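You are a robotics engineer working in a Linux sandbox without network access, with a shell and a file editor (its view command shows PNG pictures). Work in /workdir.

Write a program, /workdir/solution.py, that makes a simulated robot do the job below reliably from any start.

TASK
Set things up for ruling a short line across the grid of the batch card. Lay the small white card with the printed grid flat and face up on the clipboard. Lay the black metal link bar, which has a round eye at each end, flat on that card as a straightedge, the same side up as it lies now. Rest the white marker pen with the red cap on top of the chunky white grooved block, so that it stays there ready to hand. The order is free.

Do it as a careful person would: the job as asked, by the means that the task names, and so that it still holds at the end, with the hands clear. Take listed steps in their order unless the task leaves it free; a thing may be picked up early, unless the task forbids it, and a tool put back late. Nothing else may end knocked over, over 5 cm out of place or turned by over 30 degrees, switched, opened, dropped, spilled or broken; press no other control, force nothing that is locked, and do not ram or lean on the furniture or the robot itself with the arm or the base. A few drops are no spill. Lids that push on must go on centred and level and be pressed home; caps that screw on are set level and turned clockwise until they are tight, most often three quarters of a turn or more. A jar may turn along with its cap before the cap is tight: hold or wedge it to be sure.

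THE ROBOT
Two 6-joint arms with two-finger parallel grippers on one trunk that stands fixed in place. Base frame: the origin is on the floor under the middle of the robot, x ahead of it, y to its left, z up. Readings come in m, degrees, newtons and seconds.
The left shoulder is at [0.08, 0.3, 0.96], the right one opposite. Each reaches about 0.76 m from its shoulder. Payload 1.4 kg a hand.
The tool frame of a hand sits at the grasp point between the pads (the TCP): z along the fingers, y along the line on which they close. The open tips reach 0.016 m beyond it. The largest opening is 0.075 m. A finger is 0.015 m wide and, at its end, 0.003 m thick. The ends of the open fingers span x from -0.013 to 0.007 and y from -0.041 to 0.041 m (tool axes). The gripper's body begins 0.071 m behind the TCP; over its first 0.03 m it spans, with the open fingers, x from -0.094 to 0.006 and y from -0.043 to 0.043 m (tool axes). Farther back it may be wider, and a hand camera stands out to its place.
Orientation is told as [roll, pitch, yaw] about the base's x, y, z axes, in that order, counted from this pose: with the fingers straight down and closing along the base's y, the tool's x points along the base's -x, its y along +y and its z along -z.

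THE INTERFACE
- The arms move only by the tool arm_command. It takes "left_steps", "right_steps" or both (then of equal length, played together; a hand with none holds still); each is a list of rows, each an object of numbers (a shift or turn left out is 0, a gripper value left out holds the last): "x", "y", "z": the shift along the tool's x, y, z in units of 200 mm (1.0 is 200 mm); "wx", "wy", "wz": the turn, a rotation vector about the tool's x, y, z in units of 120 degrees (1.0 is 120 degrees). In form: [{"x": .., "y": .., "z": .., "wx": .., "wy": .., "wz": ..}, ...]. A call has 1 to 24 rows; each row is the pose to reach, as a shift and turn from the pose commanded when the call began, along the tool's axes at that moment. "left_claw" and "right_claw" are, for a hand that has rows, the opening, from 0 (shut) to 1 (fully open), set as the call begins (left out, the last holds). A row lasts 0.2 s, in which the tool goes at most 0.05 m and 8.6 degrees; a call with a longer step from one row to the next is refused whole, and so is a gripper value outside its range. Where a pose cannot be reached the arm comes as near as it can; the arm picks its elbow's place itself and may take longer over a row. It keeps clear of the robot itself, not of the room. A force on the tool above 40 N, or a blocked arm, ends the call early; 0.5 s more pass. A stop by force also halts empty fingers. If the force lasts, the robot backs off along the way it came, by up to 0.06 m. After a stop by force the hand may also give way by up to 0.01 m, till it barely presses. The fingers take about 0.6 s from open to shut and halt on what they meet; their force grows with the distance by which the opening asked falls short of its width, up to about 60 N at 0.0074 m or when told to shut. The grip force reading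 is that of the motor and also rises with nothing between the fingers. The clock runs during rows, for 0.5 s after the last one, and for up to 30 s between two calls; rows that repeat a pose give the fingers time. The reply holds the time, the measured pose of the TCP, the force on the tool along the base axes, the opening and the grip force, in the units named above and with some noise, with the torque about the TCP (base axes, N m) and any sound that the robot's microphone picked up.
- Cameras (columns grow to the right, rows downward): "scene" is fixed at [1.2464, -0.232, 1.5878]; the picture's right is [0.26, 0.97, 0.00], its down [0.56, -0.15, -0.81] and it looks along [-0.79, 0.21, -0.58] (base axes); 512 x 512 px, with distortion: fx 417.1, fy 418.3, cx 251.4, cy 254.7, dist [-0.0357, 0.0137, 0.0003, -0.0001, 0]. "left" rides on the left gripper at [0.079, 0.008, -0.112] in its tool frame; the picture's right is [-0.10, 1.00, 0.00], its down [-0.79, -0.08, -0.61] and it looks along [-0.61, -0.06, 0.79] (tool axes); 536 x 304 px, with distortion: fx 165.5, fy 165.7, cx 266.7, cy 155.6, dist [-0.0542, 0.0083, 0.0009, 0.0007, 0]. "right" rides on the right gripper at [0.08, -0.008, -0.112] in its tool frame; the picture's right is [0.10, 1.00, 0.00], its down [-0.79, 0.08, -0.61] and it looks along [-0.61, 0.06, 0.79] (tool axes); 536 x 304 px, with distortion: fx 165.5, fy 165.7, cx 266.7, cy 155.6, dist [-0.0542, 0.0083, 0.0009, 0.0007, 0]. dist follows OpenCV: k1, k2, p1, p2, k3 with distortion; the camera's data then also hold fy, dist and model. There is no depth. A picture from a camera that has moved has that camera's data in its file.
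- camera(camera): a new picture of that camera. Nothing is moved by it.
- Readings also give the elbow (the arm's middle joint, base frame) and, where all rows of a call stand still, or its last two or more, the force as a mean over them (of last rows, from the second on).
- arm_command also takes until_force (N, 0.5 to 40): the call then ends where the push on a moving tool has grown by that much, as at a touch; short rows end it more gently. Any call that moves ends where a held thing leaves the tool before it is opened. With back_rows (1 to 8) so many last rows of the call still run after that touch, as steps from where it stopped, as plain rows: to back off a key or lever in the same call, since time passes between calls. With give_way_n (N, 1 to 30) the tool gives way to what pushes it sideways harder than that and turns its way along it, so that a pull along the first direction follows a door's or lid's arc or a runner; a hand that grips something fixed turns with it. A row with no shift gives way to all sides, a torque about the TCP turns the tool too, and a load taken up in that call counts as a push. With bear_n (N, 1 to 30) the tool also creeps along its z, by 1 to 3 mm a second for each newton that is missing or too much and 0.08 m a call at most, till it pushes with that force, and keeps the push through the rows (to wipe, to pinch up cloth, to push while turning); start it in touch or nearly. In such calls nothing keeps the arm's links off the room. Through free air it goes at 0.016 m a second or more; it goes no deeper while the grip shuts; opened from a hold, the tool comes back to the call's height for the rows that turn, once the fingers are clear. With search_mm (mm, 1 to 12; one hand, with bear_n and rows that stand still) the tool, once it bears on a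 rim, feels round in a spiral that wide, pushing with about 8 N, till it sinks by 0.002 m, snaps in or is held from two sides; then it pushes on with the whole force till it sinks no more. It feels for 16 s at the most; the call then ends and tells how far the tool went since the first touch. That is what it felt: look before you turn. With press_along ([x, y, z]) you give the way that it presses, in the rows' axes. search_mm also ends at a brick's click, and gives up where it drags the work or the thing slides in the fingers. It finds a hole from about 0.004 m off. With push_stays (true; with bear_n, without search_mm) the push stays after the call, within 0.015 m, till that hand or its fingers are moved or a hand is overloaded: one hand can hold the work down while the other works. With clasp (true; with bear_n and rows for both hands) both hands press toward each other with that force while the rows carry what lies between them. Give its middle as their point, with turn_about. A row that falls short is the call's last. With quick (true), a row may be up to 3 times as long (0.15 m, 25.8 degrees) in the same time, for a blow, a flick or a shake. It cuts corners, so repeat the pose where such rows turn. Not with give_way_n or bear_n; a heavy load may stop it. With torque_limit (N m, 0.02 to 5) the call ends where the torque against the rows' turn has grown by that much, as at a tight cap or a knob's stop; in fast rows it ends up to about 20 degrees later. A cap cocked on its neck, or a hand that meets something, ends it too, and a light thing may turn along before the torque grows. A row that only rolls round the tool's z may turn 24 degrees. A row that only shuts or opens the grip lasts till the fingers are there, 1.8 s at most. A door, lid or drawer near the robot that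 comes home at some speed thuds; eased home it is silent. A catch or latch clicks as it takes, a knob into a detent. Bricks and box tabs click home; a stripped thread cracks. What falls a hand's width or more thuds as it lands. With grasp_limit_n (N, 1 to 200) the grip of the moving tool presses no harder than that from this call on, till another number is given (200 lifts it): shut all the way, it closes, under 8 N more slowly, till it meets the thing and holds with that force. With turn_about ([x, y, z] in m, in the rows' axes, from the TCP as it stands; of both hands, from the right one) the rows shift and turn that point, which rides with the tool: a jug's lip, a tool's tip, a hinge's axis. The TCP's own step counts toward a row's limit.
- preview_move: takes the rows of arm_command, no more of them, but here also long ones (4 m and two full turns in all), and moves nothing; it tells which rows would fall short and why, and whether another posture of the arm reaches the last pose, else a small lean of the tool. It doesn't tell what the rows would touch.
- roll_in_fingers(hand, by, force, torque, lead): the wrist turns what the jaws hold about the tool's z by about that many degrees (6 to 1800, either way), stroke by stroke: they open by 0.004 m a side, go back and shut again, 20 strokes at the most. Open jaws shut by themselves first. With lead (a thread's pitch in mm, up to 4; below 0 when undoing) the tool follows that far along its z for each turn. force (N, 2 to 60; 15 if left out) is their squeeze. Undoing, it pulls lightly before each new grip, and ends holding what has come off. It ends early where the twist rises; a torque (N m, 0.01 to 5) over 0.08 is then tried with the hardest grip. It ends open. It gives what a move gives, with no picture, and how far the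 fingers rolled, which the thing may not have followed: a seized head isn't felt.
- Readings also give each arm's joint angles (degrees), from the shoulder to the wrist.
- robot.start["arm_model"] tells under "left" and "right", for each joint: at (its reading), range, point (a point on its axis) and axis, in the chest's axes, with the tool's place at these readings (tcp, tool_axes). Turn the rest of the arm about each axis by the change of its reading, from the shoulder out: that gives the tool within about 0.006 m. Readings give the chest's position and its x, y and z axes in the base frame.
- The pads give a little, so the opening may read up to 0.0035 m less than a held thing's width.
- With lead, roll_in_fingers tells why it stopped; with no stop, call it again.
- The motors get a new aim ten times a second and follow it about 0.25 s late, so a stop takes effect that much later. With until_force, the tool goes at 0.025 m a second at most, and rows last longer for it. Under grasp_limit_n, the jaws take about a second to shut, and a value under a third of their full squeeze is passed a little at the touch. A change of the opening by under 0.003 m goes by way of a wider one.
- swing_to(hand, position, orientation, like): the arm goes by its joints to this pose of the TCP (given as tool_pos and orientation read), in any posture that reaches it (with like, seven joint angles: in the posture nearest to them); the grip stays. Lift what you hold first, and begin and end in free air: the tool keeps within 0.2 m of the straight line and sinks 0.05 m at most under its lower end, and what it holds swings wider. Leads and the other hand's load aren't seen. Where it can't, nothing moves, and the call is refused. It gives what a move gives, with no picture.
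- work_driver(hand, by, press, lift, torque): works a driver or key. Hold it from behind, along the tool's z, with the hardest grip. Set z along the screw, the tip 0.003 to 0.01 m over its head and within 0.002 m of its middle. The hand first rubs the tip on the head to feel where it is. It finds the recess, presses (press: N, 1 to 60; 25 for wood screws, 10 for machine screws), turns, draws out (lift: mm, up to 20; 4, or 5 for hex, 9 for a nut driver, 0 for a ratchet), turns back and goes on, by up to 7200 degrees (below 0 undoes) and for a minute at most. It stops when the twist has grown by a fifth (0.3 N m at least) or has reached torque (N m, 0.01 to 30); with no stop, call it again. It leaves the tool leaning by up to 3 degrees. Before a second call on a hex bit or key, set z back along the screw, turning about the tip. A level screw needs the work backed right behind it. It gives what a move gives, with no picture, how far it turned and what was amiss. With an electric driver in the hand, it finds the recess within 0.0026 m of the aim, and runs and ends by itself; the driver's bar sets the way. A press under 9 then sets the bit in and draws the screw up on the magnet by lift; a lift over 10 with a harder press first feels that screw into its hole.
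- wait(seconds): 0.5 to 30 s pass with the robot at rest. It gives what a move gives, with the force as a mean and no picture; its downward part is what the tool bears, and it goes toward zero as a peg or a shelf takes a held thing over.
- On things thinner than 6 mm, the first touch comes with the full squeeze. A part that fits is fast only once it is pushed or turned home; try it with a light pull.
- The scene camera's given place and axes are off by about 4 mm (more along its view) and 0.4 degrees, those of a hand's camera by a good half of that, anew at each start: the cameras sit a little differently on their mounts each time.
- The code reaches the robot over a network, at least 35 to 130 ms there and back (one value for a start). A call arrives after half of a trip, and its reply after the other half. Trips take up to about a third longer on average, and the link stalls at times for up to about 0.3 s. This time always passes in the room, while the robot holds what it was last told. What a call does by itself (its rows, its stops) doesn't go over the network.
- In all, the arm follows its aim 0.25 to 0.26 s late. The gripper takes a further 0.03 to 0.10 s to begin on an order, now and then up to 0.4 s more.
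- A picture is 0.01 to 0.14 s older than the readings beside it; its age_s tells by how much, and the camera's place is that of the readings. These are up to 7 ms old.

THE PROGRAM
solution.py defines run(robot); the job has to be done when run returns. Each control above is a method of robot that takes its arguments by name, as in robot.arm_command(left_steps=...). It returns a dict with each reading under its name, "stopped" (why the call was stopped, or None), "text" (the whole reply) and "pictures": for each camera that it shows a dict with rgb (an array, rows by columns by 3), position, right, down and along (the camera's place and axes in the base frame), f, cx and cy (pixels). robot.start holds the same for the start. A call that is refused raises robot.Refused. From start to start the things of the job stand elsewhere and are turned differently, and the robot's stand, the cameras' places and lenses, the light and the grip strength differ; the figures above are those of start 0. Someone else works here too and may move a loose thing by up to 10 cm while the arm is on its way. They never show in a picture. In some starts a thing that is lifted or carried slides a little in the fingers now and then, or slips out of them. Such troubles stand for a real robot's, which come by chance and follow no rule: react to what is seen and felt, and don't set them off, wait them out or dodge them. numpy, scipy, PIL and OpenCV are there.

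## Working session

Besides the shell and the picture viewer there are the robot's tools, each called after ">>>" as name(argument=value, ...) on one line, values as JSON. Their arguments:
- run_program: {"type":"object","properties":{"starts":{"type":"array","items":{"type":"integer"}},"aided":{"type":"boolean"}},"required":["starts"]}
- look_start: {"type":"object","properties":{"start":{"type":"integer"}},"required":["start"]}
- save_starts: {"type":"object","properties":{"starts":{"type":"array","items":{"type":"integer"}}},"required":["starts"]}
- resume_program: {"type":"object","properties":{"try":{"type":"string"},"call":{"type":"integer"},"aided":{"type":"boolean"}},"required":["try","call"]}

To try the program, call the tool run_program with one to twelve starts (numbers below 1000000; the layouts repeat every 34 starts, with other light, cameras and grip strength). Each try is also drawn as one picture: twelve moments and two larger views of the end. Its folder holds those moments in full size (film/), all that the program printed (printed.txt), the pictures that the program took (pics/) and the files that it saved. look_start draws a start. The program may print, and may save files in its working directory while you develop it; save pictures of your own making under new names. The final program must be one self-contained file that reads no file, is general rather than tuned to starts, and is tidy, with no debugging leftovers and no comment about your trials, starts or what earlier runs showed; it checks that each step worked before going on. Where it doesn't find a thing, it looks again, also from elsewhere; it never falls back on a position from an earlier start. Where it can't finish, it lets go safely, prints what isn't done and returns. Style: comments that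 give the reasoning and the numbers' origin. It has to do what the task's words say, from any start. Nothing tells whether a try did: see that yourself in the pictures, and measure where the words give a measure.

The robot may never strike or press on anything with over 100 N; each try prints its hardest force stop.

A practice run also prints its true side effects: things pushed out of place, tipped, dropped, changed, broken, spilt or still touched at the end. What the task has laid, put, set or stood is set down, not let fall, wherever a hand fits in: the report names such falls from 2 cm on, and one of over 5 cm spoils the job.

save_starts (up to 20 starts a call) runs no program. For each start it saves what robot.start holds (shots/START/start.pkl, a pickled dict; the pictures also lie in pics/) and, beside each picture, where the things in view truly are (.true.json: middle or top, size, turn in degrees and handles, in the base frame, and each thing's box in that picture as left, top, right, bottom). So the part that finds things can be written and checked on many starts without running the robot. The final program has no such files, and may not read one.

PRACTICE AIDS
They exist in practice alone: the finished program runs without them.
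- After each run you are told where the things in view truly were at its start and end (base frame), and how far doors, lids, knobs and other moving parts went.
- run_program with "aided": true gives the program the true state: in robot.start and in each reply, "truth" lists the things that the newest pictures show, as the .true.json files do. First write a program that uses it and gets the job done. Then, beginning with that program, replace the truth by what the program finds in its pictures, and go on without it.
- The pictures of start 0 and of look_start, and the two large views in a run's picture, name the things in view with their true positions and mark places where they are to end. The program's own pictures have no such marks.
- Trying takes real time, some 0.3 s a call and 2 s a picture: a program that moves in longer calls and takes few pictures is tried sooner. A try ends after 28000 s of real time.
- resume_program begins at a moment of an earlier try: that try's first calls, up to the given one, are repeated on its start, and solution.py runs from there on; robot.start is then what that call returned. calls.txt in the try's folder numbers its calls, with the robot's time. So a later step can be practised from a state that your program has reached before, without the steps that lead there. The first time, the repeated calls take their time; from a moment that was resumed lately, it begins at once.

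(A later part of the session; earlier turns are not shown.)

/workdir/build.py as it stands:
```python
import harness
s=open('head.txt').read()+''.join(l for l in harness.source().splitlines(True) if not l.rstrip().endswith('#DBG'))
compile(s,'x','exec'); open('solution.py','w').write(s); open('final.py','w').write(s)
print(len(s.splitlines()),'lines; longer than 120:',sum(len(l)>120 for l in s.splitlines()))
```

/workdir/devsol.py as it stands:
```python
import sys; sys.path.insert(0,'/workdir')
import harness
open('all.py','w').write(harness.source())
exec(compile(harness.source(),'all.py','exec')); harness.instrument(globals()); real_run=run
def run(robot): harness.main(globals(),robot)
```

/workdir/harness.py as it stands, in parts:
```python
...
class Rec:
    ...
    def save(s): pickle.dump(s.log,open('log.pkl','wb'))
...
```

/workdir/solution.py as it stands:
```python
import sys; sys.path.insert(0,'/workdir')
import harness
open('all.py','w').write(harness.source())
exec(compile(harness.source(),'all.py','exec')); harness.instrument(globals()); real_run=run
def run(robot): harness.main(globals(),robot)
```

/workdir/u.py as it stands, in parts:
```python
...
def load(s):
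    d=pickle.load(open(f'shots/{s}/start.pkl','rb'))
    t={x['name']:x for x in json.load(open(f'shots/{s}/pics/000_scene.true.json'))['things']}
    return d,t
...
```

```bash
cd /workdir && cat src/g_*.py src/h_*.py
```

```text
# ------------------------------------------------------------------------------------------
# Link and marker. They lie near the end of the left arm's reach, where the hand has to be
# tilted forward and can turn but little, so the grip is chosen to suit both ends of the way.
# ------------------------------------------------------------------------------------------

# Where a thing can be held: (place along it, width there, greatest skew of the fingers, cost).
# Near its centre of mass is best. The link's round eyes can be gripped askew, to draw it nearer.
EYE_HOLDS = [(-0.0485, 0.022, 30, 12), (0.043, 0.032, 45, 12)]
SHANK_HOLDS = [(-0.004, 0.0187, 0, 1.5), (-0.018, 0.0173, 0, 4)]
EDGE_HOLDS = [(x, 0.014, 0, cost) for x, _, _, cost in SHANK_HOLDS + EYE_HOLDS[:1]]
HOLDS = {"link": [(0.006, 0.02, 0, 0)] + SHANK_HOLDS + EYE_HOLDS, "link, bush down": SHANK_HOLDS + EYE_HOLDS,
         "link, bush left": EDGE_HOLDS, "link, bush right": EDGE_HOLDS,
         "marker": [(x / 1000, 0.018, 0, (x / 22)**2) for x in (-52, -40, -25, -12, 0, 8, 33, 43, 54)]}
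# A link that lies wrong is let go rolled by so many degrees, past its balance (about 32 degrees
# on edge, 40 upside down), so that it tips a quarter turn toward the right side up.
TIPPING = {"link, bush left": [50], "link, bush right": [-50], "link, bush down": [-56, 56]}
CENTRE_OF_MASS = 0.008                           # toward the big eye or the cap
BUSH = (0.031, -0.012, 0), (0.055, 0.012, 0.026)         # it sits loose in the link, so it is not pressed on
MIDDLE_HEIGHT = {"link": 0.007, "marker": 0.009}
EASY_LEAN = {"link": 8, "marker": 14}            # a round barrel minds a sideways lean less
SUPPORT = {"card": "clipboard", "link": "card", "marker": "block"}
CHEAP_ENOUGH, HOPELESS = 9, 200


def grips(name, form):
    """Tool poses in the thing's frame with the lower fingertip on the bench; widths; costs."""
    along, width, cost, skew, end, tilt, lean = np.vstack([
        grid(x, width, cost, np.arange(-skew, skew + 1, 15), [0, 180], np.arange(-15, 52, 3), np.arange(-45, 46, 5))
        for x, width, skew, cost in HOLDS[form]]).T
    leaned = lying(along, 0, MIDDLE_HEIGHT[name], end + skew) @ turn("x", lean)
    poses = leaned @ pointing(0, tilt) @ shift(0, 0, -0.007)
    lowest = apply(poses, [(0.007, 0, 0.016), (-0.005, 0, 0.016)])[..., 2].min(1) - abs(poses[:, 2, 1]) * (width / 2 + 0.003)
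    poses[:, :3, 3] -= leaned[:, :3, 2] * (lowest / leaned[:, 2, 2])[:, None]
    if name == "link":                           # the upper finger has to meet the lower half of its flank
        cost += lack(MIDDLE_HEIGHT[name], width * abs(poses[:, 2, 1]), 0.0005)
    return poses, width, cost + (lean / EASY_LEAN[name])**2 + (skew / 30)**2 + ((tilt - 28) / 35)**2


def awkwardness(arm, poses, widths, but):
    """A cost for hand poses that are nearly out of reach or close to something."""
    reach, room = arm.reach(poses), np.full(poses.shape[:-2], -1.0)
    widths = np.broadcast_to(widths, room.shape)
    for width in np.unique(widths):
        chosen = (widths == width) & (reach > 0.001)
        room[chosen] = hand_room(arm.world, poses[chosen], width, but)
    # The hand's place is known to about 4 mm, so less room than that is a likely touch.
    return lack(reach, STEADY_REACH, 0.008) + lack(room, 0.012, 0.004) + lack(room, 0.004, 0.0012)


def final_places(world, name):
    """Poses in which the thing may end, and their costs."""
    if world.forms[name] in TIPPING:             # round the card there is room for the hand to lean
        x, skew, roll = grid([-0.02, 0, 0.02], np.arange(0, 360, 15), TIPPING[world.forms[name]]).T
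        return (world.things["card"] @ lying(x, 0, 0.009, skew) @ turn("x", roll),
                (wrap(skew, 180) / 60)**2 + (x / 0.02)**2)
    if name == "link":                           # along the card; up to 24 degrees off it still lies wholly on it
        x, y, skew, end = grid([-0.008, 0, 0.008], 0, np.arange(-42, 43, 6), [0, 180]).T
        return world.things["card"] @ lying(x, y, CARD_THICKNESS, skew + end), (skew / 12)**2 + (x / 0.008)**2
    x, end = grid(np.arange(-0.04, 0.041, 0.01), [0, 180]).T         # along the block's low lane
    return world.things["block"] @ lying(x, -0.02, BLOCK_TOP - BENCH_TOP, end), (x / 0.035)**2


def handy_places(world, name):
    """Free places on the bench at which the thing can be gripped anew, and their costs."""
    x, y, skew, end = grid(np.arange(0.075, 0.24, 0.03), np.arange(-0.13, -0.04, 0.02), np.arange(-60, 61, 20), [0, 180]).T
    poses = world.things["bench"] @ lying(x, y, 0, skew + end)
    outline = grid(np.linspace(-1, 1, 9), [-1, 1], 0) * (*HALF_SIZE[name], 0)
    room = clearance(poses, outline, world.obstacles([name])[1:])
    cost = (lack(0.62, place(poses)[:, 0], 0.02) + ((y + 0.07) / 0.03)**2 + lack(room, 0.04, 0.01)
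            + norm(place(poses - world.things[name]), axis=1) / 0.1)
    keep = np.flatnonzero(room > 0.008)
    keep = keep[np.argsort(cost[keep])[:84]]     # the six best spots, in all their turns
    return poses[keep], cost[keep] + (skew[keep] / 12)**2


def rated_places(arm, name, places, poses, widths):
    """The places, and the cost of laying the thing there with each of these grips."""
    goals, costs = places(arm.world, name)
    but = [name, SUPPORT[name]] if places is final_places else [name]
    return goals, (costs + awkwardness(arm, goals[:, None] @ poses, widths + 0.01, but).T).T


def plan_move(arm, name, places):
    """The cheapest (cost, grip, width) that takes the thing from where it lies to one of the places."""
    poses, widths, costs = grips(name, arm.world.forms[name])
    costs = costs + awkwardness(arm, arm.world.things[name] @ poses, widths + 0.018, [name])
    keep = np.argsort(costs)[:500]
    poses, widths = poses[keep], widths[keep]
    costs = costs[keep] + rated_places(arm, name, places, poses, widths)[1].min(0, initial=1e9)
    return costs.min(), poses[costs.argmin()], widths[costs.argmin()]


def plan_drag(arm, name):
    """A (press, shift) with which a fingertip draws the thing to where it is much easier to
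    grip, or None. This takes less reach than a grip, and hardly any room beside the thing."""
    world, thing = arm.world, arm.world.things[name]
    poses, widths, costs = grips(name, world.forms[name])
    poses, widths, costs = (values[costs < 25] for values in (poses, widths, costs))
    orientations = pointing(heading_to(arm.hand, place(thing)) + PRESSES[:, 0], *PRESSES[:, 1:].T)
    flat = world.forms[name] == "link"

    def grip_cost(pose):
        return (costs + awkwardness(arm, pose @ poses, widths + 0.018, [name])).min()

    least, best = min(grip_cost(thing) - 6, HOPELESS), None
    for lever, course, length in grid([0.005, 0.053], range(75, 286, 15), [0.04, 0.09]):
        # Drawn so far from its centre of mass, a rod with a sliding radius of 4 cm trails like a cart.
        along, askew = CENTRE_OF_MASS - lever, np.radians(wrap(yaw_of(thing) - course - 180))
        ahead, gone = turn("z", course)[:3, 0], np.linspace(0, length, 6)
        swing = 2 * np.arctan(np.tan(askew / 2) * np.exp(-gone * lever / (lever**2 + 0.04**2))) - askew
        stroke = shift(*np.outer(ahead, gone))
        track = stroke @ thing @ shift(along) @ turn("z", np.degrees(swing)) @ shift(-along)
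        free = clearance(track[2:], body(name), world.obstacles([name])[1:]).min() > 0
        # The finger presses on a flat top, a little behind the middle line since it creeps ahead.
        # What has no flat top can only be pushed broadside on, from behind its ridge.
        if not (world.inset(track[-1]) > 0.04 and free and (flat or abs(np.sin(askew)) > 0.7)):
            continue
        presses = with_tip_at(place(thing @ shift(along, 0, 0.014)) - ahead * (0.005 if flat else 0.009), orientations)
        cost = awkwardness(arm, stroke[:, None] @ presses, 0, [name]).max(0) + abs(PRESSES).sum(1) / 100
        cost += grip_cost(track[-1]) + flat * lack(clearance(presses, finger_points(0), [(thing, *BUSH)]), 0.01, 0.001)
        if cost.min() < least:
            least, best = cost.min(), (presses[cost.argmin()], stroke[-1])
            print("  drag", along, course, length, round(least, 1), PRESSES[cost.argmin()], place(track[-1]) * 1000, yaw_of(track[-1]).round())  #DBG
    return best


def choose_move(arm, name, detours):
    """The (cost, places, grip, width) for the next move: straight to where the thing belongs, or by
    way of a handier place on the bench. Each detour made before promises less from another."""
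    (cost, grip, width), places = plan_move(arm, name, final_places), final_places
    if cost > CHEAP_ENOUGH * 6**detours:
        nearer = plan_move(arm, name, handy_places)
        if nearer[0] < cost - 3:
            (cost, grip, width), places = nearer, handy_places
    print("pick", arm.world.forms[name], round(cost, 1), places.__name__, place(grip) * 1000, np.degrees(np.arcsin(grip[2, 1])).round(), np.degrees(np.arctan2(-grip[2, 0], -grip[2, 2])).round())  #DBG
    return cost, places, grip, width


def still_there(arm, name, insist):
    """Look at the thing from just above it. False if it has been moved meanwhile."""
    world, thing = arm.world, arm.world.things[name]
    # Glare can hide the thing from just this angle; if it keeps turning up here, the fingers will tell.
    seen = any(world.spot(world.look(camera), name) for camera in (arm.hand, "scene"))
    change = apart(world.things[name], thing)
    if change < 0.008:                           # that is noise, and the mean of two looks has less
        world.things[name] = moved(thing, difference(world.things[name], thing) / 2)
    return (seen or insist) and change < 0.018


def drag(arm, name, press, stroke, insist):
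    world, thing = arm.world, arm.world.things[name]
    arm.travel(arm.raised(press, 0.035), opening=0.002)
    if not still_there(arm, name, insist):
        return
    press = shift(*place(world.things[name] @ inverse(thing) @ press - press)) @ press
    arm.settle(arm.raised(press, 0.02))
    if arm.touch_down(press, 0.01) < 0.01:       # else the hand stands on something higher
        world.look(arm.hand)  #DBG
        arm.follow([stroke @ arm.command], 0.008)
        world.note(name, stroke @ thing, trust=0)
    arm.ease_off()
    arm.move(arm.raised(arm.pose, 0.04), step=0.015)


def pick_up(arm, name, grip, width, insist):
    """Grip the thing and lift it. False if it has to be sought anew."""
    world = arm.world

    def opened(by):
        """The pose that keeps the lower finger of a leaning hand on the bench."""
        return shift(z=abs(grip[2, 1]) * by / 2) @ world.things[name] @ grip

    play = max((0.036, 0.028, 0.022, 0.018), key=lambda by: min(hand_room(world, opened(by), width + by, [name]), 0.01))
    hover = arm.raised(opened(play), 0.04)
    arm.travel(hover, opening=width + play)
    if not still_there(arm, name, insist):
        return False
    world.handled.add(name)
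    world.trust[name] = 0
    arm.settle(arm.raised(opened(play), 0.025))
    deepest = 0.04 if world.lies_low(name) else 0               # beside a thing that lies higher there may be no floor
    if arm.touch_down(opened(play), deepest) > 0.01:             # a finger stands on something
        arm.move(hover)
        return False
    world.look(arm.hand)  #DBG
    if abs(grip[2, 1]) > 0.2:
        arm.grip(width + 0.006)
        arm.touch_down(opened(0.006), deepest)
    if world.forms[name] in TIPPING:             # the fingertips must not end up under it
        arm.settle(shift(z=0.009) @ arm.pose, 0.003)
    # Some ten times the weight, and more where that has a lever to turn the thing in the fingers.
    force = 12 + 400 * abs(apply(grip, [(0, 0, 0.007)])[0, 0])
    if not arm.take(apply(inverse(grip), body(name)), (0.009, width + 0.009), force):
        arm.grip(arm.width + 0.012)
    arm.move(hover, step=0.012)
    return arm.holding


def set_down(arm, name, grip, places):
    """Carry the thing to the best of the places, lower it till it rests, and let go.
    False if it slips out before."""
    world, width = arm.world, arm.width

    def landing():
        """Should its support have been moved out of reach, the thing goes back on the bench."""
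        goals, costs = rated_places(arm, name, places, grip, width)
        if costs.min(initial=1e9) > HOPELESS:
            return world.things[name] @ grip
        return goals[costs.argmin()] @ grip

    if bring_over(arm, name, landing, SUPPORT[name] if places is final_places else None):
        goal = landing()
        arm.settle(arm.raised(goal, 0.015))
        if arm.holding:
            arm.touch_down(goal)
            arm.ease_off()
            world.look(arm.hand)  #DBG
            world.note(name, goal @ inverse(grip))
    laid = arm.holding
    if not laid:
        note_fall(arm, name, grip)
    arm.grip(width + 0.013)
    # The lower finger of a leaning hand lies under the thing's flank, so the hand leaves along
    # its fingers, and level where the thing has to tip over after them.
    side = arm.pose[:3, 1]
    way = (0, 0, 1) - side * side[2]
    if laid and world.forms[name] in TIPPING and places is final_places:
        way *= (2, 2, 0.3)
    away = shift(*0.025 * way) @ arm.pose
    arm.nudge(arm.raised(away, 0), arm.raised(away, 0.025))
    return laid


def in_place(world, name):
    if name == "link":                           # both eyes rest on the card
        eyes = world.local("card", apply(world.things["link"], [(-0.0485, 0, 0), (0.043, 0, 0)]))
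        return (abs(eyes[:, :2]) < HALF_SIZE["card"]).all() and world.forms["link"] == "link"
    ends = world.local("block", apply(world.things["marker"], [(-0.04, 0, 0), (0.04, 0, 0)]))
    return (abs(ends[:, :2]) < HALF_SIZE["block"]).all() and ends[0, 2] > 0.03


def lay_rod(arm, name):
    """As with the card, each round begins with a look at where the thing really is. One that has
    slipped is set down anew even if it has fallen into its place."""
    world, laid, detours = arm.world, True, 0
    find(arm, SUPPORT[name])
    for rounds in range(14):
        view = find(arm, name)
        if laid and in_place(world, name):
            if not confirm(world, view, SUPPORT[name]):
                find(arm, SUPPORT[name])
            if in_place(world, name):
                return
        for other in HEIGHT.keys() - world.handled - {name}:     # it may have been put in the way
            world.spot(view, other, doubt=0.07)
        cost, places, grip, width = choose_move(arm, name, detours)
        easier = cost > CHEAP_ENOUGH and world.lies_low(name) and plan_drag(arm, name)
        if easier:
            drag(arm, name, *easier, insist=rounds > 1)
        elif cost > HOPELESS:
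            raise NotDone("it lies where the hand cannot get at it")
        elif pick_up(arm, name, grip, width, insist=rounds > 1):
            laid = set_down(arm, name, grip, places)
            detours = detours + 1 if laid and places is handy_places else 0
    raise NotDone("it cannot be got to stay there")


# ------------------------------------------------------------------------------------------
# The whole job
# ------------------------------------------------------------------------------------------


def withdraw(arm):
    """Set down whatever is still held, right where it is, and clear the bench."""
    if arm.holding:
        for _ in range(5):
            if arm.touch_down(arm.pose) > -0.02:
                break
        arm.grip(arm.width + 0.02)
    if apart(arm.pose, parked(arm)) > 0.04:
        arm.travel(parked(arm))


def effort(arm, name):
    """The easier of link and marker goes first, and so makes room for the other. The link has
    a head start, since it is carried over the marker's place."""
    if name not in arm.world.things:
        return HOPELESS
    return plan_move(arm, name, final_places)[0] - 4 * (name == "link")


def attempt(arm, name):
    """Do one part of the job. Returns what keeps it from being done, or None."""
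    try:
        if not arm.calibrated:
            calibrate(arm)
        if name == "card":
            lay_card(arm)
        else:
            lay_rod(arm, name)
    except (NotDone, arm.world.robot.Refused) as trouble:
        withdraw(arm)
        return trouble


def run(robot):
    world = World(robot)
    left, right = Arm(world, "left"), Arm(world, "right")
    try:
        survey(left, right)
    except (NotDone, robot.Refused) as trouble:
        print(f"Nothing is done: {trouble}.")
        return
    troubles = {"card": attempt(right, "card")}
    withdraw(right)
    if troubles["card"]:
        rods, troubles["link"] = ["marker"], "the card is not in its place"
    else:
        rods = sorted(("link", "marker"), key=partial(effort, left))
    for name in rods + rods[:-1]:                # the first is checked once more at the end
        troubles[name] = attempt(left, name)
    withdraw(left)
    for name, trouble in troubles.items():
        print(f"NOT DONE: the {name} is not on the {SUPPORT[name]}: {trouble}." if trouble else
              f"The {name} is on the {SUPPORT[name]}.")
```

```bash
cd /workdir && cat fin.sh sm.sh ed.py; ls runs/044_start245 runs/044_start245/film; python build.py; awk 'length>120{print FILENAME": "FNR": "length}' src/*.py; cp devsol.py solution.py
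```

```text
#!/bin/bash
# fin.sh NNN : one line per start
for d in runs/$1_*; do echo "$(basename $d): $(grep -E '^(pick |The |NOT|Noth|Trace|press|pinch)|TEST DROP|left the tool|exp/drag n|rod/drag n|stopped' $d/out.txt | sed -E 's/.*TEST DROP.*/DROP/; s/.*left the tool.*/SLIP/; s/^ *\[([0-9]+)\].*stopped.*/STOP\1/; s/^ *\[([0-9]+)\].*drag n.*/drag\1/; s/^press.*/p/; s/^pinch.*/P/; s/^pick //; s/link, bush //; s/ (f|h)(inal|andy)_places.*/\1/; s/\.[0-9]//; s/The (.).* is on the.*/\1+/; s/^marker /m/; s/^link /l/' | tr '\n' ' ' | cut -c1-330)"; done
#!/bin/bash
# sm.sh rundir from to [pattern]: compact log
awk -v a=${2:-0} -v b=${3:-9999} '{ if (match($0,/^  \[[0-9]+\]/)) n=substr($0,4,RLENGTH-4)+0; if (n>=a && n<=b) print (match($0,/^  \[/)?"":n" ") $0 }' runs/$1/out.txt | grep -E "${4:-.}" | sed -E 's/ +/ /g; s/\[ /[/g; s/ \]/]/g; s/([0-9])\.[0-9]?([] ])/\1\2/g; s/lay_(rod|card)\///; s/(fit [0-9.]+) .*/\1/; s/ tilt 0 z [0-9.]+//' | cut -c1-220
import glob
def rep(key,old,new,cnt=1):
    f=glob.glob(f'/workdir/src/{key}_*.py')[0]; s=open(f).read(); assert old in s,(key,old[:60]); open(f,'w').write(s.replace(old,new) if cnt==0 else s.replace(old,new,cnt))
def between(key,a,b,new):
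    f=glob.glob(f'/workdir/src/{key}_*.py')[0]; s=open(f).read(); i=s.index(a); j=s.index(b,i) if b else len(s); open(f,'w').write(s[:i]+new+s[j:])
runs/044_start245:
all.py
calls.txt
film
film.png
log.pkl
out.txt
pics
printed.txt
solution.py

runs/044_start245/film:
00_0s.png
01_12s.png
02_42s.png
03_58s.png
04_84s.png
05_112s.png
06_146s.png
07_186s.png
08_209s.png
09_253s.png
10_309s.png
11_350s.png
1678 lines; longer than 120: 9
src/b_shapes.py: 87: 121
src/d_world.py: 185: 128
src/e_arm.py: 87: 122
src/e_arm.py: 110: 122
src/e_arm.py: 163: 122
src/f_job.py: 161: 123
src/f_job.py: 258: 163
src/f_job.py: 301: 125
src/g_rods.py: 33: 125
src/g_rods.py: 66: 123
src/g_rods.py: 124: 149
src/h_run.py: 10: 200
```

```bash
cd /workdir && ls runs/044_start245/pics | tail -12; tail -30 runs/044_start245/out.txt | cut -c1-200
```

```text
190_left.json
190_left.png
191_scene.json
191_scene.png
194_left.json
194_left.png
195_scene.json
195_scene.png
198_left.json
198_left.png
203_left.json
203_left.png
      spot card NO 0.54 [677.2 175.  900. ] -178 err [ 98.2 135. ] 8 tilt 1 z 0.907
  [150] look scene fit 0.59 [ 0.3 -1.6 -0.8  0.1 -0.1 -0.1]
      spot card NO 0.57 [623.1 395.3 900. ] 1 err [ 44.1 355.3] -173 tilt 1 z 0.907
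  [151] 300s look_at/travel/move n16 [ 564.    42.2 1000.2] lead [-0.2 -1.2 -0.4] 0.6 F [-3  3 -2] w 75.0 0.2 
  [153] look left fit 0.53 [-0.9 -0.5 -3.1 -0.1  0.2 -0.2]
      spot card NO 0.50 [521.7  73.8 904. ] 92 err [-57.3  33.8] -82 tilt 1 z 0.907
  [155] 310s look_at/travel/move n27 [ 583.    40.3 1001.6] lead [ 0.8  0.7 -1.9] 0.6 F [-6  2 -2] w 75.0 0.0 
  [157] look left fit 0.57 [-1.5  0.  -2.2  0.2  0.2  0.1]
      spot card ok 0.60 [581.3  39.5 904. ] 173 err [ 2.3 -0.5] -1 tilt 1 z 0.907
  [158] 317s look_at/travel/move n16 [573.   94.9 992.8] lead [0.3 0.6 6.9] 0.9 F [12 -6  5] w 75.0 0.1 
  [160] look left fit 0.45 [-0.6 -2.1 -1.3  0.2 -0.1 -0.2]
      spot link ok 0.82 [590.3  34.  904. ] 172 err [ 4.3 -2. ] 1 tilt 1 z 0.915
      spot card NO 0.27 [582.3  37.5 904. ] 174 err [ 3.3 -2.5] -0 tilt 1 z 0.907
  [161] look scene fit 0.57 [ 0.6 -1.6 -1.   0.  -0.1 -0.1]
      spot card NO 0.49 [680.   88.9 904. ] -103 err [101.   48.9] 83 tilt 1 z 0.907
  [162] 323s look_at/travel/move n5 [523.6  40.2 993.8] lead [-2.2 -0.6  5.9] 0.6 F [ 4 -2  0] w 75.0 0.2 
  [164] look left fit 0.47 [-0.6 -0.4 -1.6  0.2 -0.1  0.1]
      spot card NO 0.56 [629.4 175.  900. ] 180 err [ 50.4 135. ] 6 tilt 1 z 0.907
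  [165] look scene fit 0.59 [ 0.5 -1.7 -1.   0.  -0.1 -0.1]
      spot card NO 0.57 [568.1 394.7 900. ] -0 err [-10.9 354.7] -174 tilt 1 z 0.907
  [166] 333s look_at/travel/move n16 [561.7  40.5 993.5] lead [-0.4 -1.   6.3] 0.8 F [ 0  1 -1] w 75.0 0.1 
  [168] look left fit 0.54 [-0.5  0.1 -3.1 -0.1  0.2 -0.1]
      spot card NO 0.50 [577.4 123.7 917. ] -179 err [-1.6 83.7] 7 tilt 1 z 0.907
  [170] 343s look_at/travel/move n27 [580.5  37.9 998.9] lead [0.8 1.6 0.8] 0.3 F [ 5 -2  2] w 75.0 0.1 
  [172] look left fit 0.58 [-1.3 -0.3 -1.8  0.1  0.2  0.1]
      spot card ok 0.61 [581.3  39.5 904. ] 174 err [ 2.3 -0.5] 0 tilt 1 z 0.907
  [173] 350s withdraw/travel/move n15 [ 303.1  328.5 1009.1] lead [-3.1  1.4  0.7] 0.4 F [ 2 -1  2] w 75.0 0.0 
The card is on the clipboard.
The link is on the card.
The marker is on the block.
```

View /workdir/runs/044_start245/film.png

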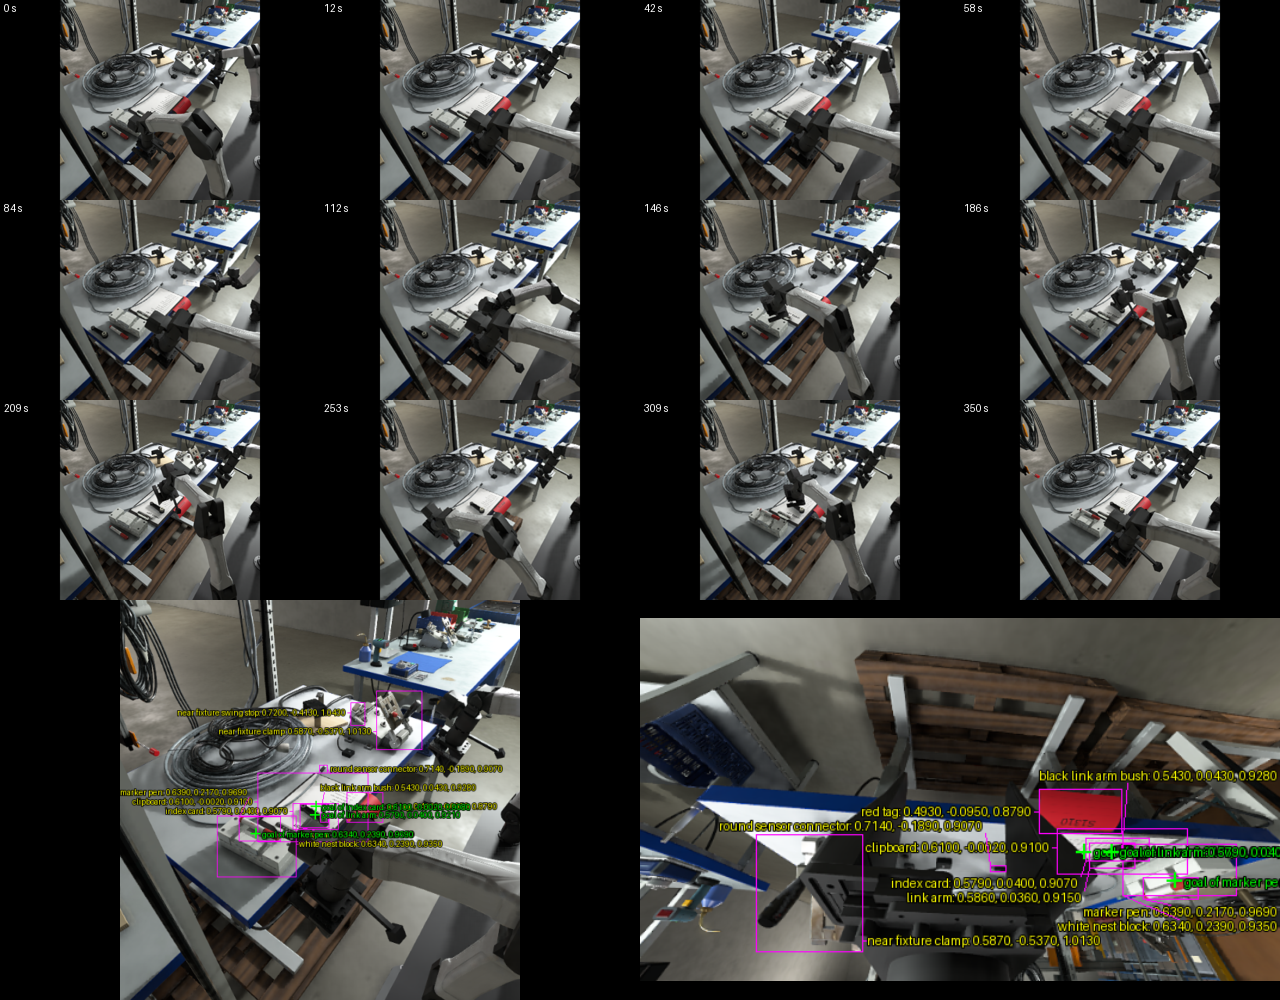

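```bash
cd /workdir && python -c "
from PIL import Image
ims=[Image.open(f'runs/044_start245/pics/{n}_left.png').crop((100,0,436,200)).resize((1008,600),Image.BICUBIC) for n in ('203','198')]
o=Image.new('RGB',(1008,1200)); [o.paste(im,(0,600*i)) for i,im in enumerate(ims)]; o.save('v/a.png')"; grep -n "spot card" runs/044_start245/out.txt | cut -c1-120
```

```text
9:      spot card ok 0.61 [ 568.8 -382.9  900. ] -161 err [1.8 1.1] -1 tilt 0 z 0.901
20:      spot card ok 0.91 [ 568.8 -385.4  900. ] -160 err [ 1.8 -1.4] -0 tilt 0 z 0.901
25:      spot card ok 0.88 [ 567.3 -384.9  900. ] -160 err [ 0.3 -0.9] 0 tilt 0 z 0.901
32:      spot card ok 0.87 [ 560.8 -362.9  900. ] -159 err [0.8 2.1] -1 tilt 0 z 0.901
36:      spot card ok 0.84 [ 549.8 -350.9  900. ] -158 err [0.8 1.1] -0 tilt 0 z 0.901
40:      spot card ok 0.85 [ 546.3 -347.4  900. ] -158 err [0.3 0.6] -1 tilt 0 z 0.901
45:      spot card ok 0.91 [ 546.3 -347.4  900. ] -158 err [0.3 0.6] -1 tilt 0 z 0.901
70:      spot card ok 0.74 [584.3  43.  904. ] 174 err [5.3 3. ] 0 tilt 1 z 0.907
81:      spot card ok 0.77 [584.8  39.5 904. ] 173 err [ 5.8 -0.5] -1 tilt 1 z 0.907
101:      spot card NO 0.39 [585.3  37.5 904. ] 174 err [ 6.3 -2.5] -0 tilt 1 z 0.907
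103:      spot card NO 0.55 [669.2  37.5 904. ] -96 err [90.2 -2.5] 90 tilt 1 z 0.907
115:      spot card NO 0.37 [584.3  39.  904. ] 174 err [ 5.3 -1. ] -0 tilt 1 z 0.907
117:      spot card NO 0.51 [722.8 162.5 929. ] 97 err [143.8 122.5] -77 tilt 1 z 0.907
120:      spot card NO 0.52 [719.8  55.6 904. ] 75 err [140.8  15.6] -99 tilt 1 z 0.907
122:      spot card NO 0.57 [564.  395.2 900. ] 1 err [-15.  355.2] -173 tilt 1 z 0.907
125:      spot card NO 0.50 [579.7 124.7 917. ] -179 err [ 0.7 84.7] 7 tilt 1 z 0.907
128:      spot card ok 0.57 [583.8  41.  904. ] 173 err [4.8 1. ] -1 tilt 1 z 0.907
169:      spot card NO 0.54 [677.2 175.  900. ] -178 err [ 98.2 135. ] 8 tilt 1 z 0.907
171:      spot card NO 0.57 [623.1 395.3 900. ] 1 err [ 44.1 355.3] -173 tilt 1 z 0.907
174:      spot card NO 0.50 [521.7  73.8 904. ] 92 err [-57.3  33.8] -82 tilt 1 z 0.907
177:      spot card ok 0.60 [581.3  39.5 904. ] 173 err [ 2.3 -0.5] -1 tilt 1 z 0.907
181:      spot card NO 0.27 [582.3  37.5 904. ] 174 err [ 3.3 -2.5] -0 tilt 1 z 0.907
183:      spot card NO 0.49 [680.   88.9 904. ] -103 err [101.   48.9] 83 tilt 1 z 0.907
186:      spot card NO 0.56 [629.4 175.  900. ] 180 err [ 50.4 135. ] 6 tilt 1 z 0.907
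188:      spot card NO 0.57 [568.1 394.7 900. ] -0 err [-10.9 354.7] -174 tilt 1 z 0.907
191:      spot card NO 0.50 [577.4 123.7 917. ] -179 err [-1.6 83.7] 7 tilt 1 z 0.907
194:      spot card ok 0.61 [581.3  39.5 904. ] 174 err [ 2.3 -0.5] 0 tilt 1 z 0.907
```

View /workdir/v/a.png

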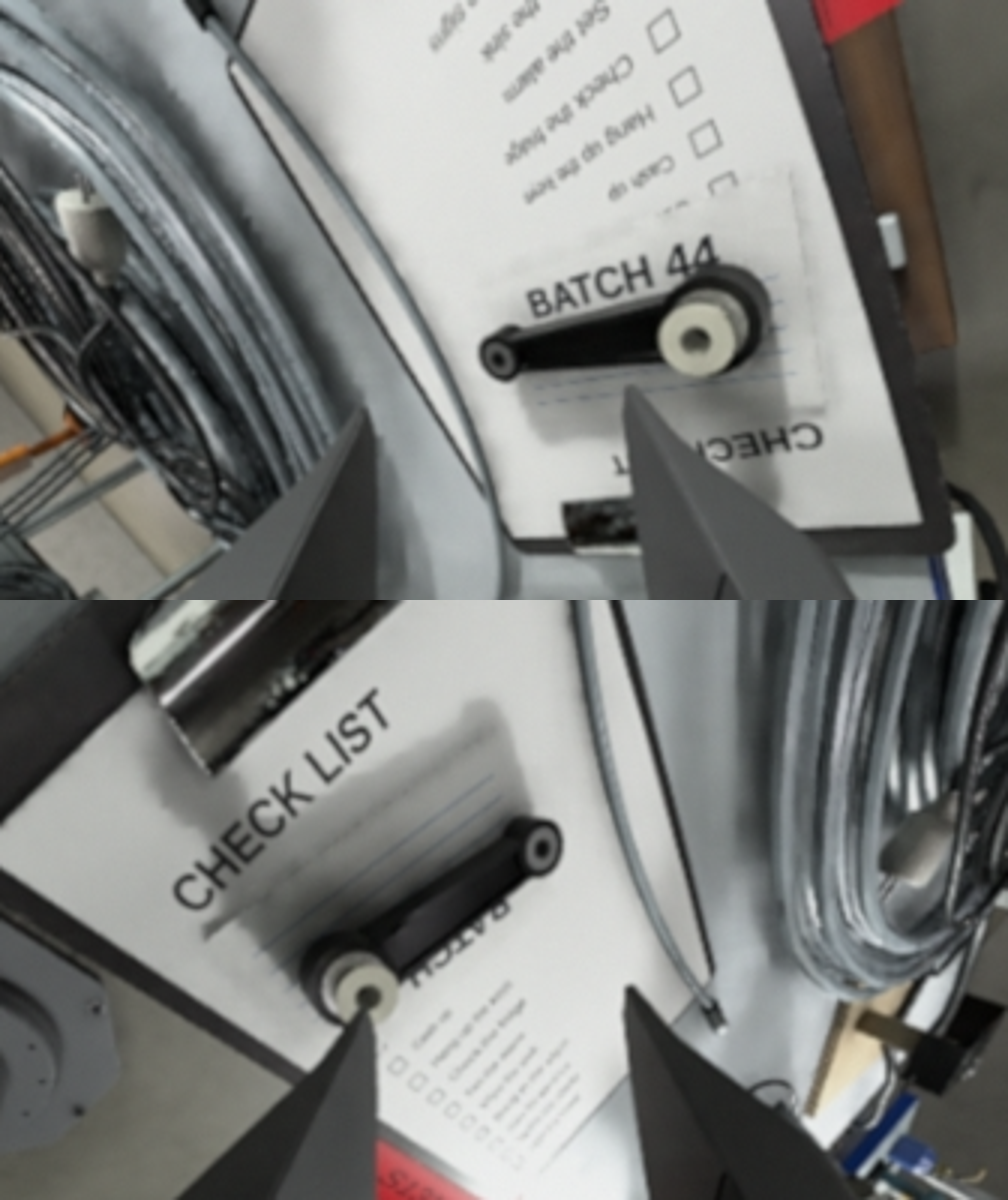

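```bash
cd /workdir && cat res.py | head -40; cat harness.py | head -120
```

```text
# res.py RUN CALL 'code' : writes solution.py for resume_program
import sys,textwrap
from harness import *
import harness
exec(source()); harness.restore(globals(),None,sys.argv[1],int(sys.argv[2]))
open('solution.py','w').write(f'''import sys; sys.path.insert(0,'/workdir')
import harness
open('all.py','w').write(harness.source())
exec(compile(harness.source(),'all.py','exec'))
def exp(world,left,right):
    left.calibrated=right.calibrated=True
{textwrap.indent(sys.argv[3],'    ')}
def run(robot): harness.resumed(globals(),robot,{sys.argv[1]!r},{sys.argv[2]},exp)
''')
import sys,pickle,glob,traceback,numpy as np
np.set_printoptions(precision=1,suppress=True,linewidth=220)
LOOKS=False
def source(names=None):
    s=''.join(open(f).read() for f in sorted(glob.glob('/workdir/src/*.py')) if names is None or f.split('/')[-1][0] in names)
    return s if LOOKS else s.replace('world.look(arm.hand)  #DBG','pass  #DBG')
N={'clipboard':'clipboard','block':'white nest block','card':'index card','link':'link arm','marker':'marker pen'}
class Rec:
    def __init__(s,robot): s.r=robot; s.log=[('start',{},robot.start)]; s.Refused=robot.Refused; s.start=robot.start; s.T={}; s.upd(robot.start)
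    def upd(s,r):
        s.now={t['name']:t for t in r.get('truth',[])}; s.T.update(s.now)
    def __getattr__(s,n):
        def f(**k):
            r=getattr(s.r,n)(**k); s.log.append((n,k,r)); s.upd(r); return r
        return f
    def tr(s,n):
        t=s.now.get(N[n]); return f"{n}={t['centre']} y{t['yaw']} t{t['tilt']}" if t else n+'=?'
    def save(s): pickle.dump(s.log,open('log.pkl','wb'))
def instrument(G):
    A=G['Arm']; play=A.play
    def p2(s,c,opening=None,**k):
        r=play(s,c,opening,**k); rep=s.world.reply; lead=G['difference'](s.command,s.reading)
        who='/'.join(f.name for f in traceback.extract_stack()[-5:-1] if f.name not in('p3','follow','run','<module>','main'))
        print(f"  [{len(s.world.robot.log)-1}] {rep['time_s']:.0f}s {who} n{len(c)}",G['place'](s.pose)*1000,'lead',lead[:3]*1000,f"{np.linalg.norm(lead[3:]):.1f}",'F',np.round(rep[s.hand+'_ft_force']).astype(int),'w',round(s.width*1000,1),rep[s.hand+'_finger_force'],rep['stopped'] or '',*[l for l in rep['text'].split('\n') if not l.startswith(('left_','right_','chest','time','left joints','right joints','truth'))])
        return r
    A.play=p2
    W=G['World']; look=W.look
    def l2(s,cam):
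        v=look(s,cam); v.entry=s.robot.log[-1][1]; s.robot.log[-1][1].update(pose=v.pose,things=dict(s.things),fit=v.fit,width=s.reply.get(cam+'_width'),finds=[])
        print(f"  [{len(s.robot.log)-1}] look {cam} fit {v.fit:.2f}",s.state[s.SLOTS[cam]][-6:]*([1000]*3+[1]*3)); return v
    W.look=l2
    spot=W.spot
    def s2(s,v,name,*a,**k):
        ok=spot(s,v,name,*a,**k); sc,p,form=s.last_score; t=s.robot.now.get(N[name]); P=G['place'](p)
        v.entry["finds"].append((form,sc,p))
        print(f"      spot {form} {'ok' if ok else 'NO'} {sc:.2f}",P*1000,f"{G['yaw_of'](p):.0f}",*(('err',(P[:2]-t['centre'][:2])*1000,f"{G['wrap'](G['yaw_of'](p)-t.get('yaw',0)):.0f} tilt {t.get('tilt')} z {t['centre'][2]}") if t else ()))
        return ok
    W.spot=s2
    def l3(s,cam):
        old=dict(s.robot.T); v=l2(s,cam)
        for n,m in N.items():
            t=s.robot.now.get(m); o=s.__dict__.setdefault('_t',{}).get(m,old.get(m))
            if t: s._t[m]=t
            if t and o and (np.abs(np.subtract(t['centre'],o['centre'])).max()>.0015 or t.get('yaw')!=o.get('yaw') or t.get('tilt')!=o.get('tilt')): print('      TRUE',s.robot.tr(n))
        return v
    W.look=l3
def main(G,robot):
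    out=sys.stdout; sys.stdout=open('out.txt','w',1); r=Rec(robot)
    try: G['real_run'](r)
    except Exception: traceback.print_exc(file=sys.stdout); print(traceback.format_exc()[-120:],file=out)
    finally: r.save()
def restore(G,robot,run,call):
    """world and arms as they were after that call of a run (through the logs of resumed runs too)"""
    import os
    class R:
        def camera(s,camera): return s.r
        def wait(s,seconds): return s.last
    f=f'/workdir/v/st_{run}_{call}.pkl'
    if not os.path.exists(f):
        L=pickle.load(open(f'/workdir/runs/{run}/log.pkl','rb')); rb=R(); rb.last=rb.start=L[0][2]; w=G['World'](rb); cmd={h:G['read_pose'](rb.start,h) for h in('left','right')}
        for n,k,rep in L[:call+1]:
            if n=='arm_command':
                rb.last=w.reply=rep; h='left' if 'left_steps' in k else 'right'; r=k[h+'_steps'][-1]
                cmd[h]=G['read_pose'](rep,h) if rep['stopped'] else cmd[h]@G['moved'](np.eye(4),np.array([r[a] for a in("x","y","z","wx","wy","wz")])*np.repeat([.2,120],3))
            if n=='camera' and 'block' in k['things']:
                if not w.things:
                    for m in('bench','clipboard','block'): w.note(m,k['things'][m])
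                rb.r=rep; w.look(k['camera'])
                for m in('card','link','marker'):
                    if m in k['things']: w.things[m]=k['things'][m]
                for m,sc,p in k['finds']:
                    if sc>.7 and m in('card','link','marker'): w.things[m]=p
        del w.robot; pickle.dump((w.__dict__,cmd),open(f,'wb'))
    d,cmd=pickle.load(open(f,'rb')); w=G['World'].__new__(G['World']); w.forms={n:n for n in N}; w.handled=set(); w.__dict__.update(d); w.trust={n:.15 for n in w.things}; w.robot=robot
    arms={h:G['Arm'](w,h) for h in cmd}
    for h in cmd: arms[h].command=cmd[h]
    return w,arms
def resumed(G,robot,run,call,f):
    w,arms=restore(G,None,run,call); instrument(G)
    def go(r): w.robot=r; f(w,arms['left'],arms['right'])
    G['real_run']=go; main(G,robot)
def butterfingers(G,plan):
    """test rig: plan = {name: (share of the carry, roll)}; the fingers open there, once"""
    A=G['Arm']; play=A.play; plan=dict(plan)
    def p3(s,c,opening=None,**k):
        f=sys._getframe(1)
        while f and f.f_code.co_name!='bring_over': f=f.f_back
        if f and s.holding and f.f_locals['name'] in plan:
            share,roll=plan.pop(f.f_locals['name']); play(s,c[:max(1,int(len(c)*share))],opening,**k)
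            if roll:
                ax=s.command[:3,0]*(1,1,0); ax/=np.linalg.norm(ax); play(s,[G['moved'](s.command,np.r_[0,0,.02,ax*roll]*t) for t in np.linspace(0,1,9)[1:]])
            s.world.loads[s.hand]=G['NO_LOAD']; play(s,[s.command]*3,.05); play(s,[s.command]*3,0); print('      TEST DROP'); return False
        return play(s,c,opening,**k)
    A.play=p3

def drops(G,plan):
    """test rig: plan = {name: [share, ...]}; the fingers open at that share of successive long carries"""
    A=G['Arm']; play=A.play
    def p3(s,c,opening=None,**k):
        f=sys._getframe(1)
        while f and f.f_code.co_name!='bring_over': f=f.f_back
        if f and s.holding and plan.get(f.f_locals['name']) and len(c)>9 and ',' not in s.world.forms[f.f_locals['name']]:
            n=max(1,int(len(c)*plan[f.f_locals['name']].pop(0))); play(s,c[:n],opening,**k)
            s.world.loads[s.hand]=G['NO_LOAD']; play(s,c[n:n+2],s.width+.006); play(s,[s.command]*2,0); print('      TEST DROP'); return False
        return play(s,c,opening,**k)
    A.play=p3
```

```bash
cd /workdir && cat > cz.py <<'E'
import glob,pickle,sys,numpy as np
rows=[]
for d in sorted(sum([glob.glob(f'runs/{n}_*') for n in sys.argv[1:]],[])):
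    try: L=pickle.load(open(d+'/log.pkl','rb'))
    except Exception: continue
    T={}
    for n,k,r in L:
        for t in r.get('truth',[]): T[t['name']]=t
    if 'index card' not in T: continue
    c,b,l=T['index card'],T['clipboard'],T['link arm']
    a=np.radians(b['yaw']); v=np.subtract(c['centre'],b['centre'])[:2]
    rows.append((c['centre'][2],d[5:],c['tilt'],l['centre'][2],l['tilt'],np.round(v*1000),b['yaw'],c['yaw'],b['centre'][2],b.get('tilt')))
for r in sorted(rows): print(*r)
E
ls runs | cut -c1-3 | uniq -c | tr '\n' ' '; python cz.py 036 044
```

```text
      1 003       1 004       4 005       1 006       1 007       1 008       1 009       1 010       8 011       1 012       1 013       1 014       1 015       6 016       6 017       1 018       1 019       1 020       8 021       9 022       1 023       1 024       1 025       1 026       7 027       3 028       8 029       1 030       1 031       1 032       6 033       4 034       1 035      12 036       4 043      12 044 0.901 036_start54 0 0.907 0 [  -7. -288.] 2.0 -87.0 0.91 0
0.906 036_start25 0 0.914 0 [-32.  25.] 2.0 -30.0 0.91 0
0.906 036_start40 0 0.914 0 [-22.  27.] 2.0 158.0 0.91 0
0.906 036_start44 0 0.914 0 [-30.  28.] 2.0 150.0 0.91 0
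0.906 036_start53 0 0.914 0 [-17.  12.] 2.0 -36.0 0.91 0
0.906 036_start55 0 0.914 0 [-28.  23.] 2.0 150.0 0.91 0
0.906 036_start56 0 0.914 0 [-31.  16.] 2.0 133.0 0.91 0
0.906 036_start57 0 0.914 0 [-27.  24.] 2.0 161.0 0.91 0
0.906 036_start58 0 0.914 0 [-21.  19.] 2.0 -34.0 0.91 0
0.906 036_start59 0 0.914 0 [-29.  27.] 2.0 -30.0 0.91 0
0.906 036_start60 0 0.914 0 [-27.  33.] 2.0 144.0 0.91 0
0.906 036_start61 0 0.914 0 [-26.  15.] 2.0 142.0 0.91 0
0.906 044_start202 0 0.914 0 [-27.  27.] 3.0 -18.0 0.91 0
0.906 044_start221 0 0.914 0 [-26.  31.] 2.0 148.0 0.91 0
0.906 044_start223 0 0.914 0 [-28.  27.] 2.0 -38.0 0.91 0
0.906 044_start226 0 0.914 0 [-35.  16.] 2.0 132.0 0.91 0
0.906 044_start231 0 0.914 0 [-23.  22.] 2.0 148.0 0.91 0
0.906 044_start247 0 0.914 0 [-32.  11.] 2.0 139.0 0.91 0
0.906 044_start255 0 0.914 0 [-28.  25.] 2.0 146.0 0.91 0
0.906 044_start284 0 0.914 0 [-19.  19.] 2.0 -33.0 0.91 0
0.906 044_start306 0 0.914 0 [-22.  16.] 2.0 -39.0 0.91 0
0.906 044_start315 0 0.914 0 [-38.  20.] 1.0 132.0 0.91 0
0.906 044_start54 0 0.914 0 [-24.  27.] 2.0 -33.0 0.91 0
0.907 044_start245 1 0.915 1 [-31.  42.] 2.0 174.0 0.91 1
```

```bash
cd /workdir && python -c "
import pickle
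L=pickle.load(open('runs/044_start245/log.pkl','rb'))
last=None
for i,(n,k,r) in enumerate(L):
    for t in r.get('truth',[]):
        if t['name']=='clipboard':
            s=(t['centre'],t['yaw'],t['tilt'])
            if s!=last: print(i,s)
            last=s
"; ./sm.sh 044_start226 100 400 'pick|drag|TRUE|SLIP' | head -70
```

```text
0 ([0.615, -0.003, 0.91], 1.0, 1)
55 ([0.61, -0.002, 0.91], 2.0, 1)
103 TRUE link=[0.654, -0.001, 0.914] y-42 t0
115 pick marker 12 handy_places [-3 -10 20] 40 33.0
115 drag -0.045 180 0.09 1 [0 45 85] [665 349 900] -34.0
115 drag -0.045 195 0.09 1 [0 45 85] [671 329 900] -29.0
 [116] 229s drag/travel/move n16 [711 374 966] lead [1 -1 -6] 0 F [-15 0 -2] w 14 0 
122 pick marker 12 handy_places [-3 -10 20] 40 33.0
122 drag -0.045 180 0.09 1 [0 45 85] [664 349 900] -35.0
122 drag -0.045 195 0.09 1 [0 45 85] [670 330 900] -29.0
 [123] 246s drag/travel/move n16 [710 373 965] lead [0 -0 -5] 0 F [-9 0 -2] w 14 0 
129 pick marker 11 handy_places [-3 -10 20] 40 33.0
129 drag -0.045 180 0.09 1 [0 45 85] [663 348 900] -34.0
129 drag -0.045 195 0.09 1 [0 45 85] [669 329 900] -29.0
 [130] 263s drag/travel/move n16 [711 373 967] lead [0 -0 -7] 0 F [-13 0 -3] w 20 0 
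 [134] 268s drag/settle/nudge n5 [714 373 949] lead [0 -2 -10] 0 F [-4 1 2] w 2 0 
 [135] 269s drag/touch_down n3 [714 373 937] lead [-0 -2 -12] 0 F [1 1 2] w 2 0 
 [136] 270s drag/touch_down n1 [714 372 931] lead [-0 -1 -12] 0 F [-1 1 1] w 2 0 
 [137] 270s drag/touch_down n1 [717 372 931] lead [-4 -1 -16] 1 F [0 1 2] w 2 0 
 [138] 274s attempt/drag n16 [632 349 915] lead [-5 -2 -0] 0 F [7 1 0] w 2 0 
 [139] 275s drag/ease_off n1 [632 350 915] lead [-0 -1 0] 0 F [-4 1 -1] w 2 0 
 [140] 276s drag/move n5 [631 350 942] lead [1 -0 11] 1 F [1 0 -3] w 2 0 
143 TRUE marker=[0.717, 0.329, 0.908] y-86 t54
143 pick marker 13 final_places [2 -10 19] 45 51.0
143 drag -0.045 180 0.09 1 [0 45 -85] [654 349 900] -33.0
 [144] 290s drag/travel/move n16 [704 374 966] lead [0 1 -7] 0 F [-15 -3 -3] w 21 0 
 [147] 293s drag/settle/nudge n5 [709 377 948] lead [2 2 -6] 0 F [-8 -2 -1] w 0 0 
 [148] 294s drag/settle/nudge n1 [713 379 947] lead [0 2 -5] 0 F [-9 -2 -1] w 0 0 
 [149] 296s drag/touch_down n5 [716 380 935] lead [-0 1 -10] 0 F [-2 -1 1] w 0 0 
 [150] 296s drag/touch_down n1 [716 379 931] lead [-0 1 -11] 0 F [-1 0 1] w 0 0 
 [151] 297s drag/touch_down n1 [718 379 926] lead [-2 1 -11] 1 F [-7 -2 1] w 0 0 
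 [152] 298s drag/touch_down n1 [723 380 925] lead [-8 0 -15] 3 F [8 1 4] w 0 0 
 [153] 302s attempt/drag n16 [631 376 914] lead [-7 3 -3] 1 F [7 1 -1] w 0 0 
 [154] 302s drag/ease_off n1 [632 375 914] lead [-0 1 -0] 0 F [-1 -1 0] w 0 0 
 [155] 304s drag/move n5 [631 375 942] lead [0 0 11] 1 F [-4 -2 -3] w 0 0 
158 TRUE marker=[0.673, 0.325, 0.91] y-83 t72
158 pick marker 5 handy_places [-3 -6 20] 30 33.0
 [159] 316s pick_up/travel/move n19 [644 329 973] lead [2 -2 -4] 0 F [-14 -1 -4] w 53 0 
 [162] 320s pick_up/settle/nudge n5 [657 326 955] lead [3 -0 -5] 0 F [-8 -1 -1] w 53 0 
 [163] 322s pick_up/touch_down n5 [669 328 936] lead [1 -0 -7] 0 F [-4 0 1] w 53 0 
 [164] 322s pick_up/touch_down n1 [671 328 931] lead [-1 -0 -7] 0 F [11 2 4] w 53 0 
 [165] 323s pick_up/touch_down n1 [670 328 931] lead [-2 -0 -12] 1 F [9 2 5] w 53 0 
 [166] 327s attempt/pick_up/grip n4 [669 328 924] lead [-0 -0 -5] 0 F [-13 -2 -2] w 24 0 
 [167] 328s pick_up/touch_down n1 [668 328 923] lead [-1 -0 -1] 0 F [-5 0 -1] w 24 0 
 [168] 330s pick_up/touch_down n1 [670 329 923] lead [-3 -0 -6] 1 F [-5 -2 1] w 25 0 
 [169] 332s pick_up/touch_down n1 [670 329 923] lead [-4 -1 -12] 1 F [11 2 4] w 25 0 
 [170] 333s pick_up/touch_down n1 [671 329 923] lead [-6 -2 -16] 2 F [8 1 3] w 24 0 
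 [171] 335s pick_up/take/grip n4 [674 328 925] lead [-10 -1 -18] 3 F [2 1 2] w 15 7 
 [172] 338s pick_up/move n10 [646 326 955] lead [1 0 13] 1 F [2 -1 -2] w 14 13 
175 TRUE marker=[0.625, 0.342, 0.929] y0 t145
185 TRUE marker=[0.628, 0.342, 0.909] y2 t144
185 pick marker 0 final_places [-5 0 16] -5 51.0
 [186] 361s pick_up/travel/move n7 [623 345 949] lead [0 -3 7] 0 F [4 1 -1] w 53 0 
 [189] 364s pick_up/settle/nudge n1 [625 340 952] lead [2 -1 4] 0 F [-1 1 -1] w 53 0 
 [190] 366s pick_up/settle/nudge n3 [629 341 954] lead [0 -0 -8] 0 F [1 0 2] w 53 0 
 [191] 367s pick_up/settle/nudge n3 [627 341 941] lead [0 -0 -7] 0 F [0 0 2] w 53 0 
 [192] 368s pick_up/touch_down n5 [628 342 926] lead [-0 -0 -9] 0 F [-1 0 2] w 53 0 
 [193] 369s pick_up/touch_down n1 [628 342 920] lead [-1 -0 -7] 0 F [1 0 3] w 53 0 
 [194] 370s pick_up/touch_down n1 [628 340 918] lead [-1 1 -10] 0 F [4 1 1] w 53 0 
 [195] 371s pick_up/touch_down n1 [629 342 917] lead [-3 0 -14] 1 F [0 0 5] w 53 0 
 [196] 375s pick_up/take/grip n4 [630 343 915] lead [-3 -0 -13] 1 F [-3 0 0] w 15 12 
 [197] 377s pick_up/move n9 [621 342 944] lead [2 -0 12] 1 F [-1 0 -3] w 15 11 
200 TRUE marker=[0.667, 0.187, 0.996] y-1 t143
211 TRUE marker=[0.684, 0.182, 0.969] y0 t144
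```

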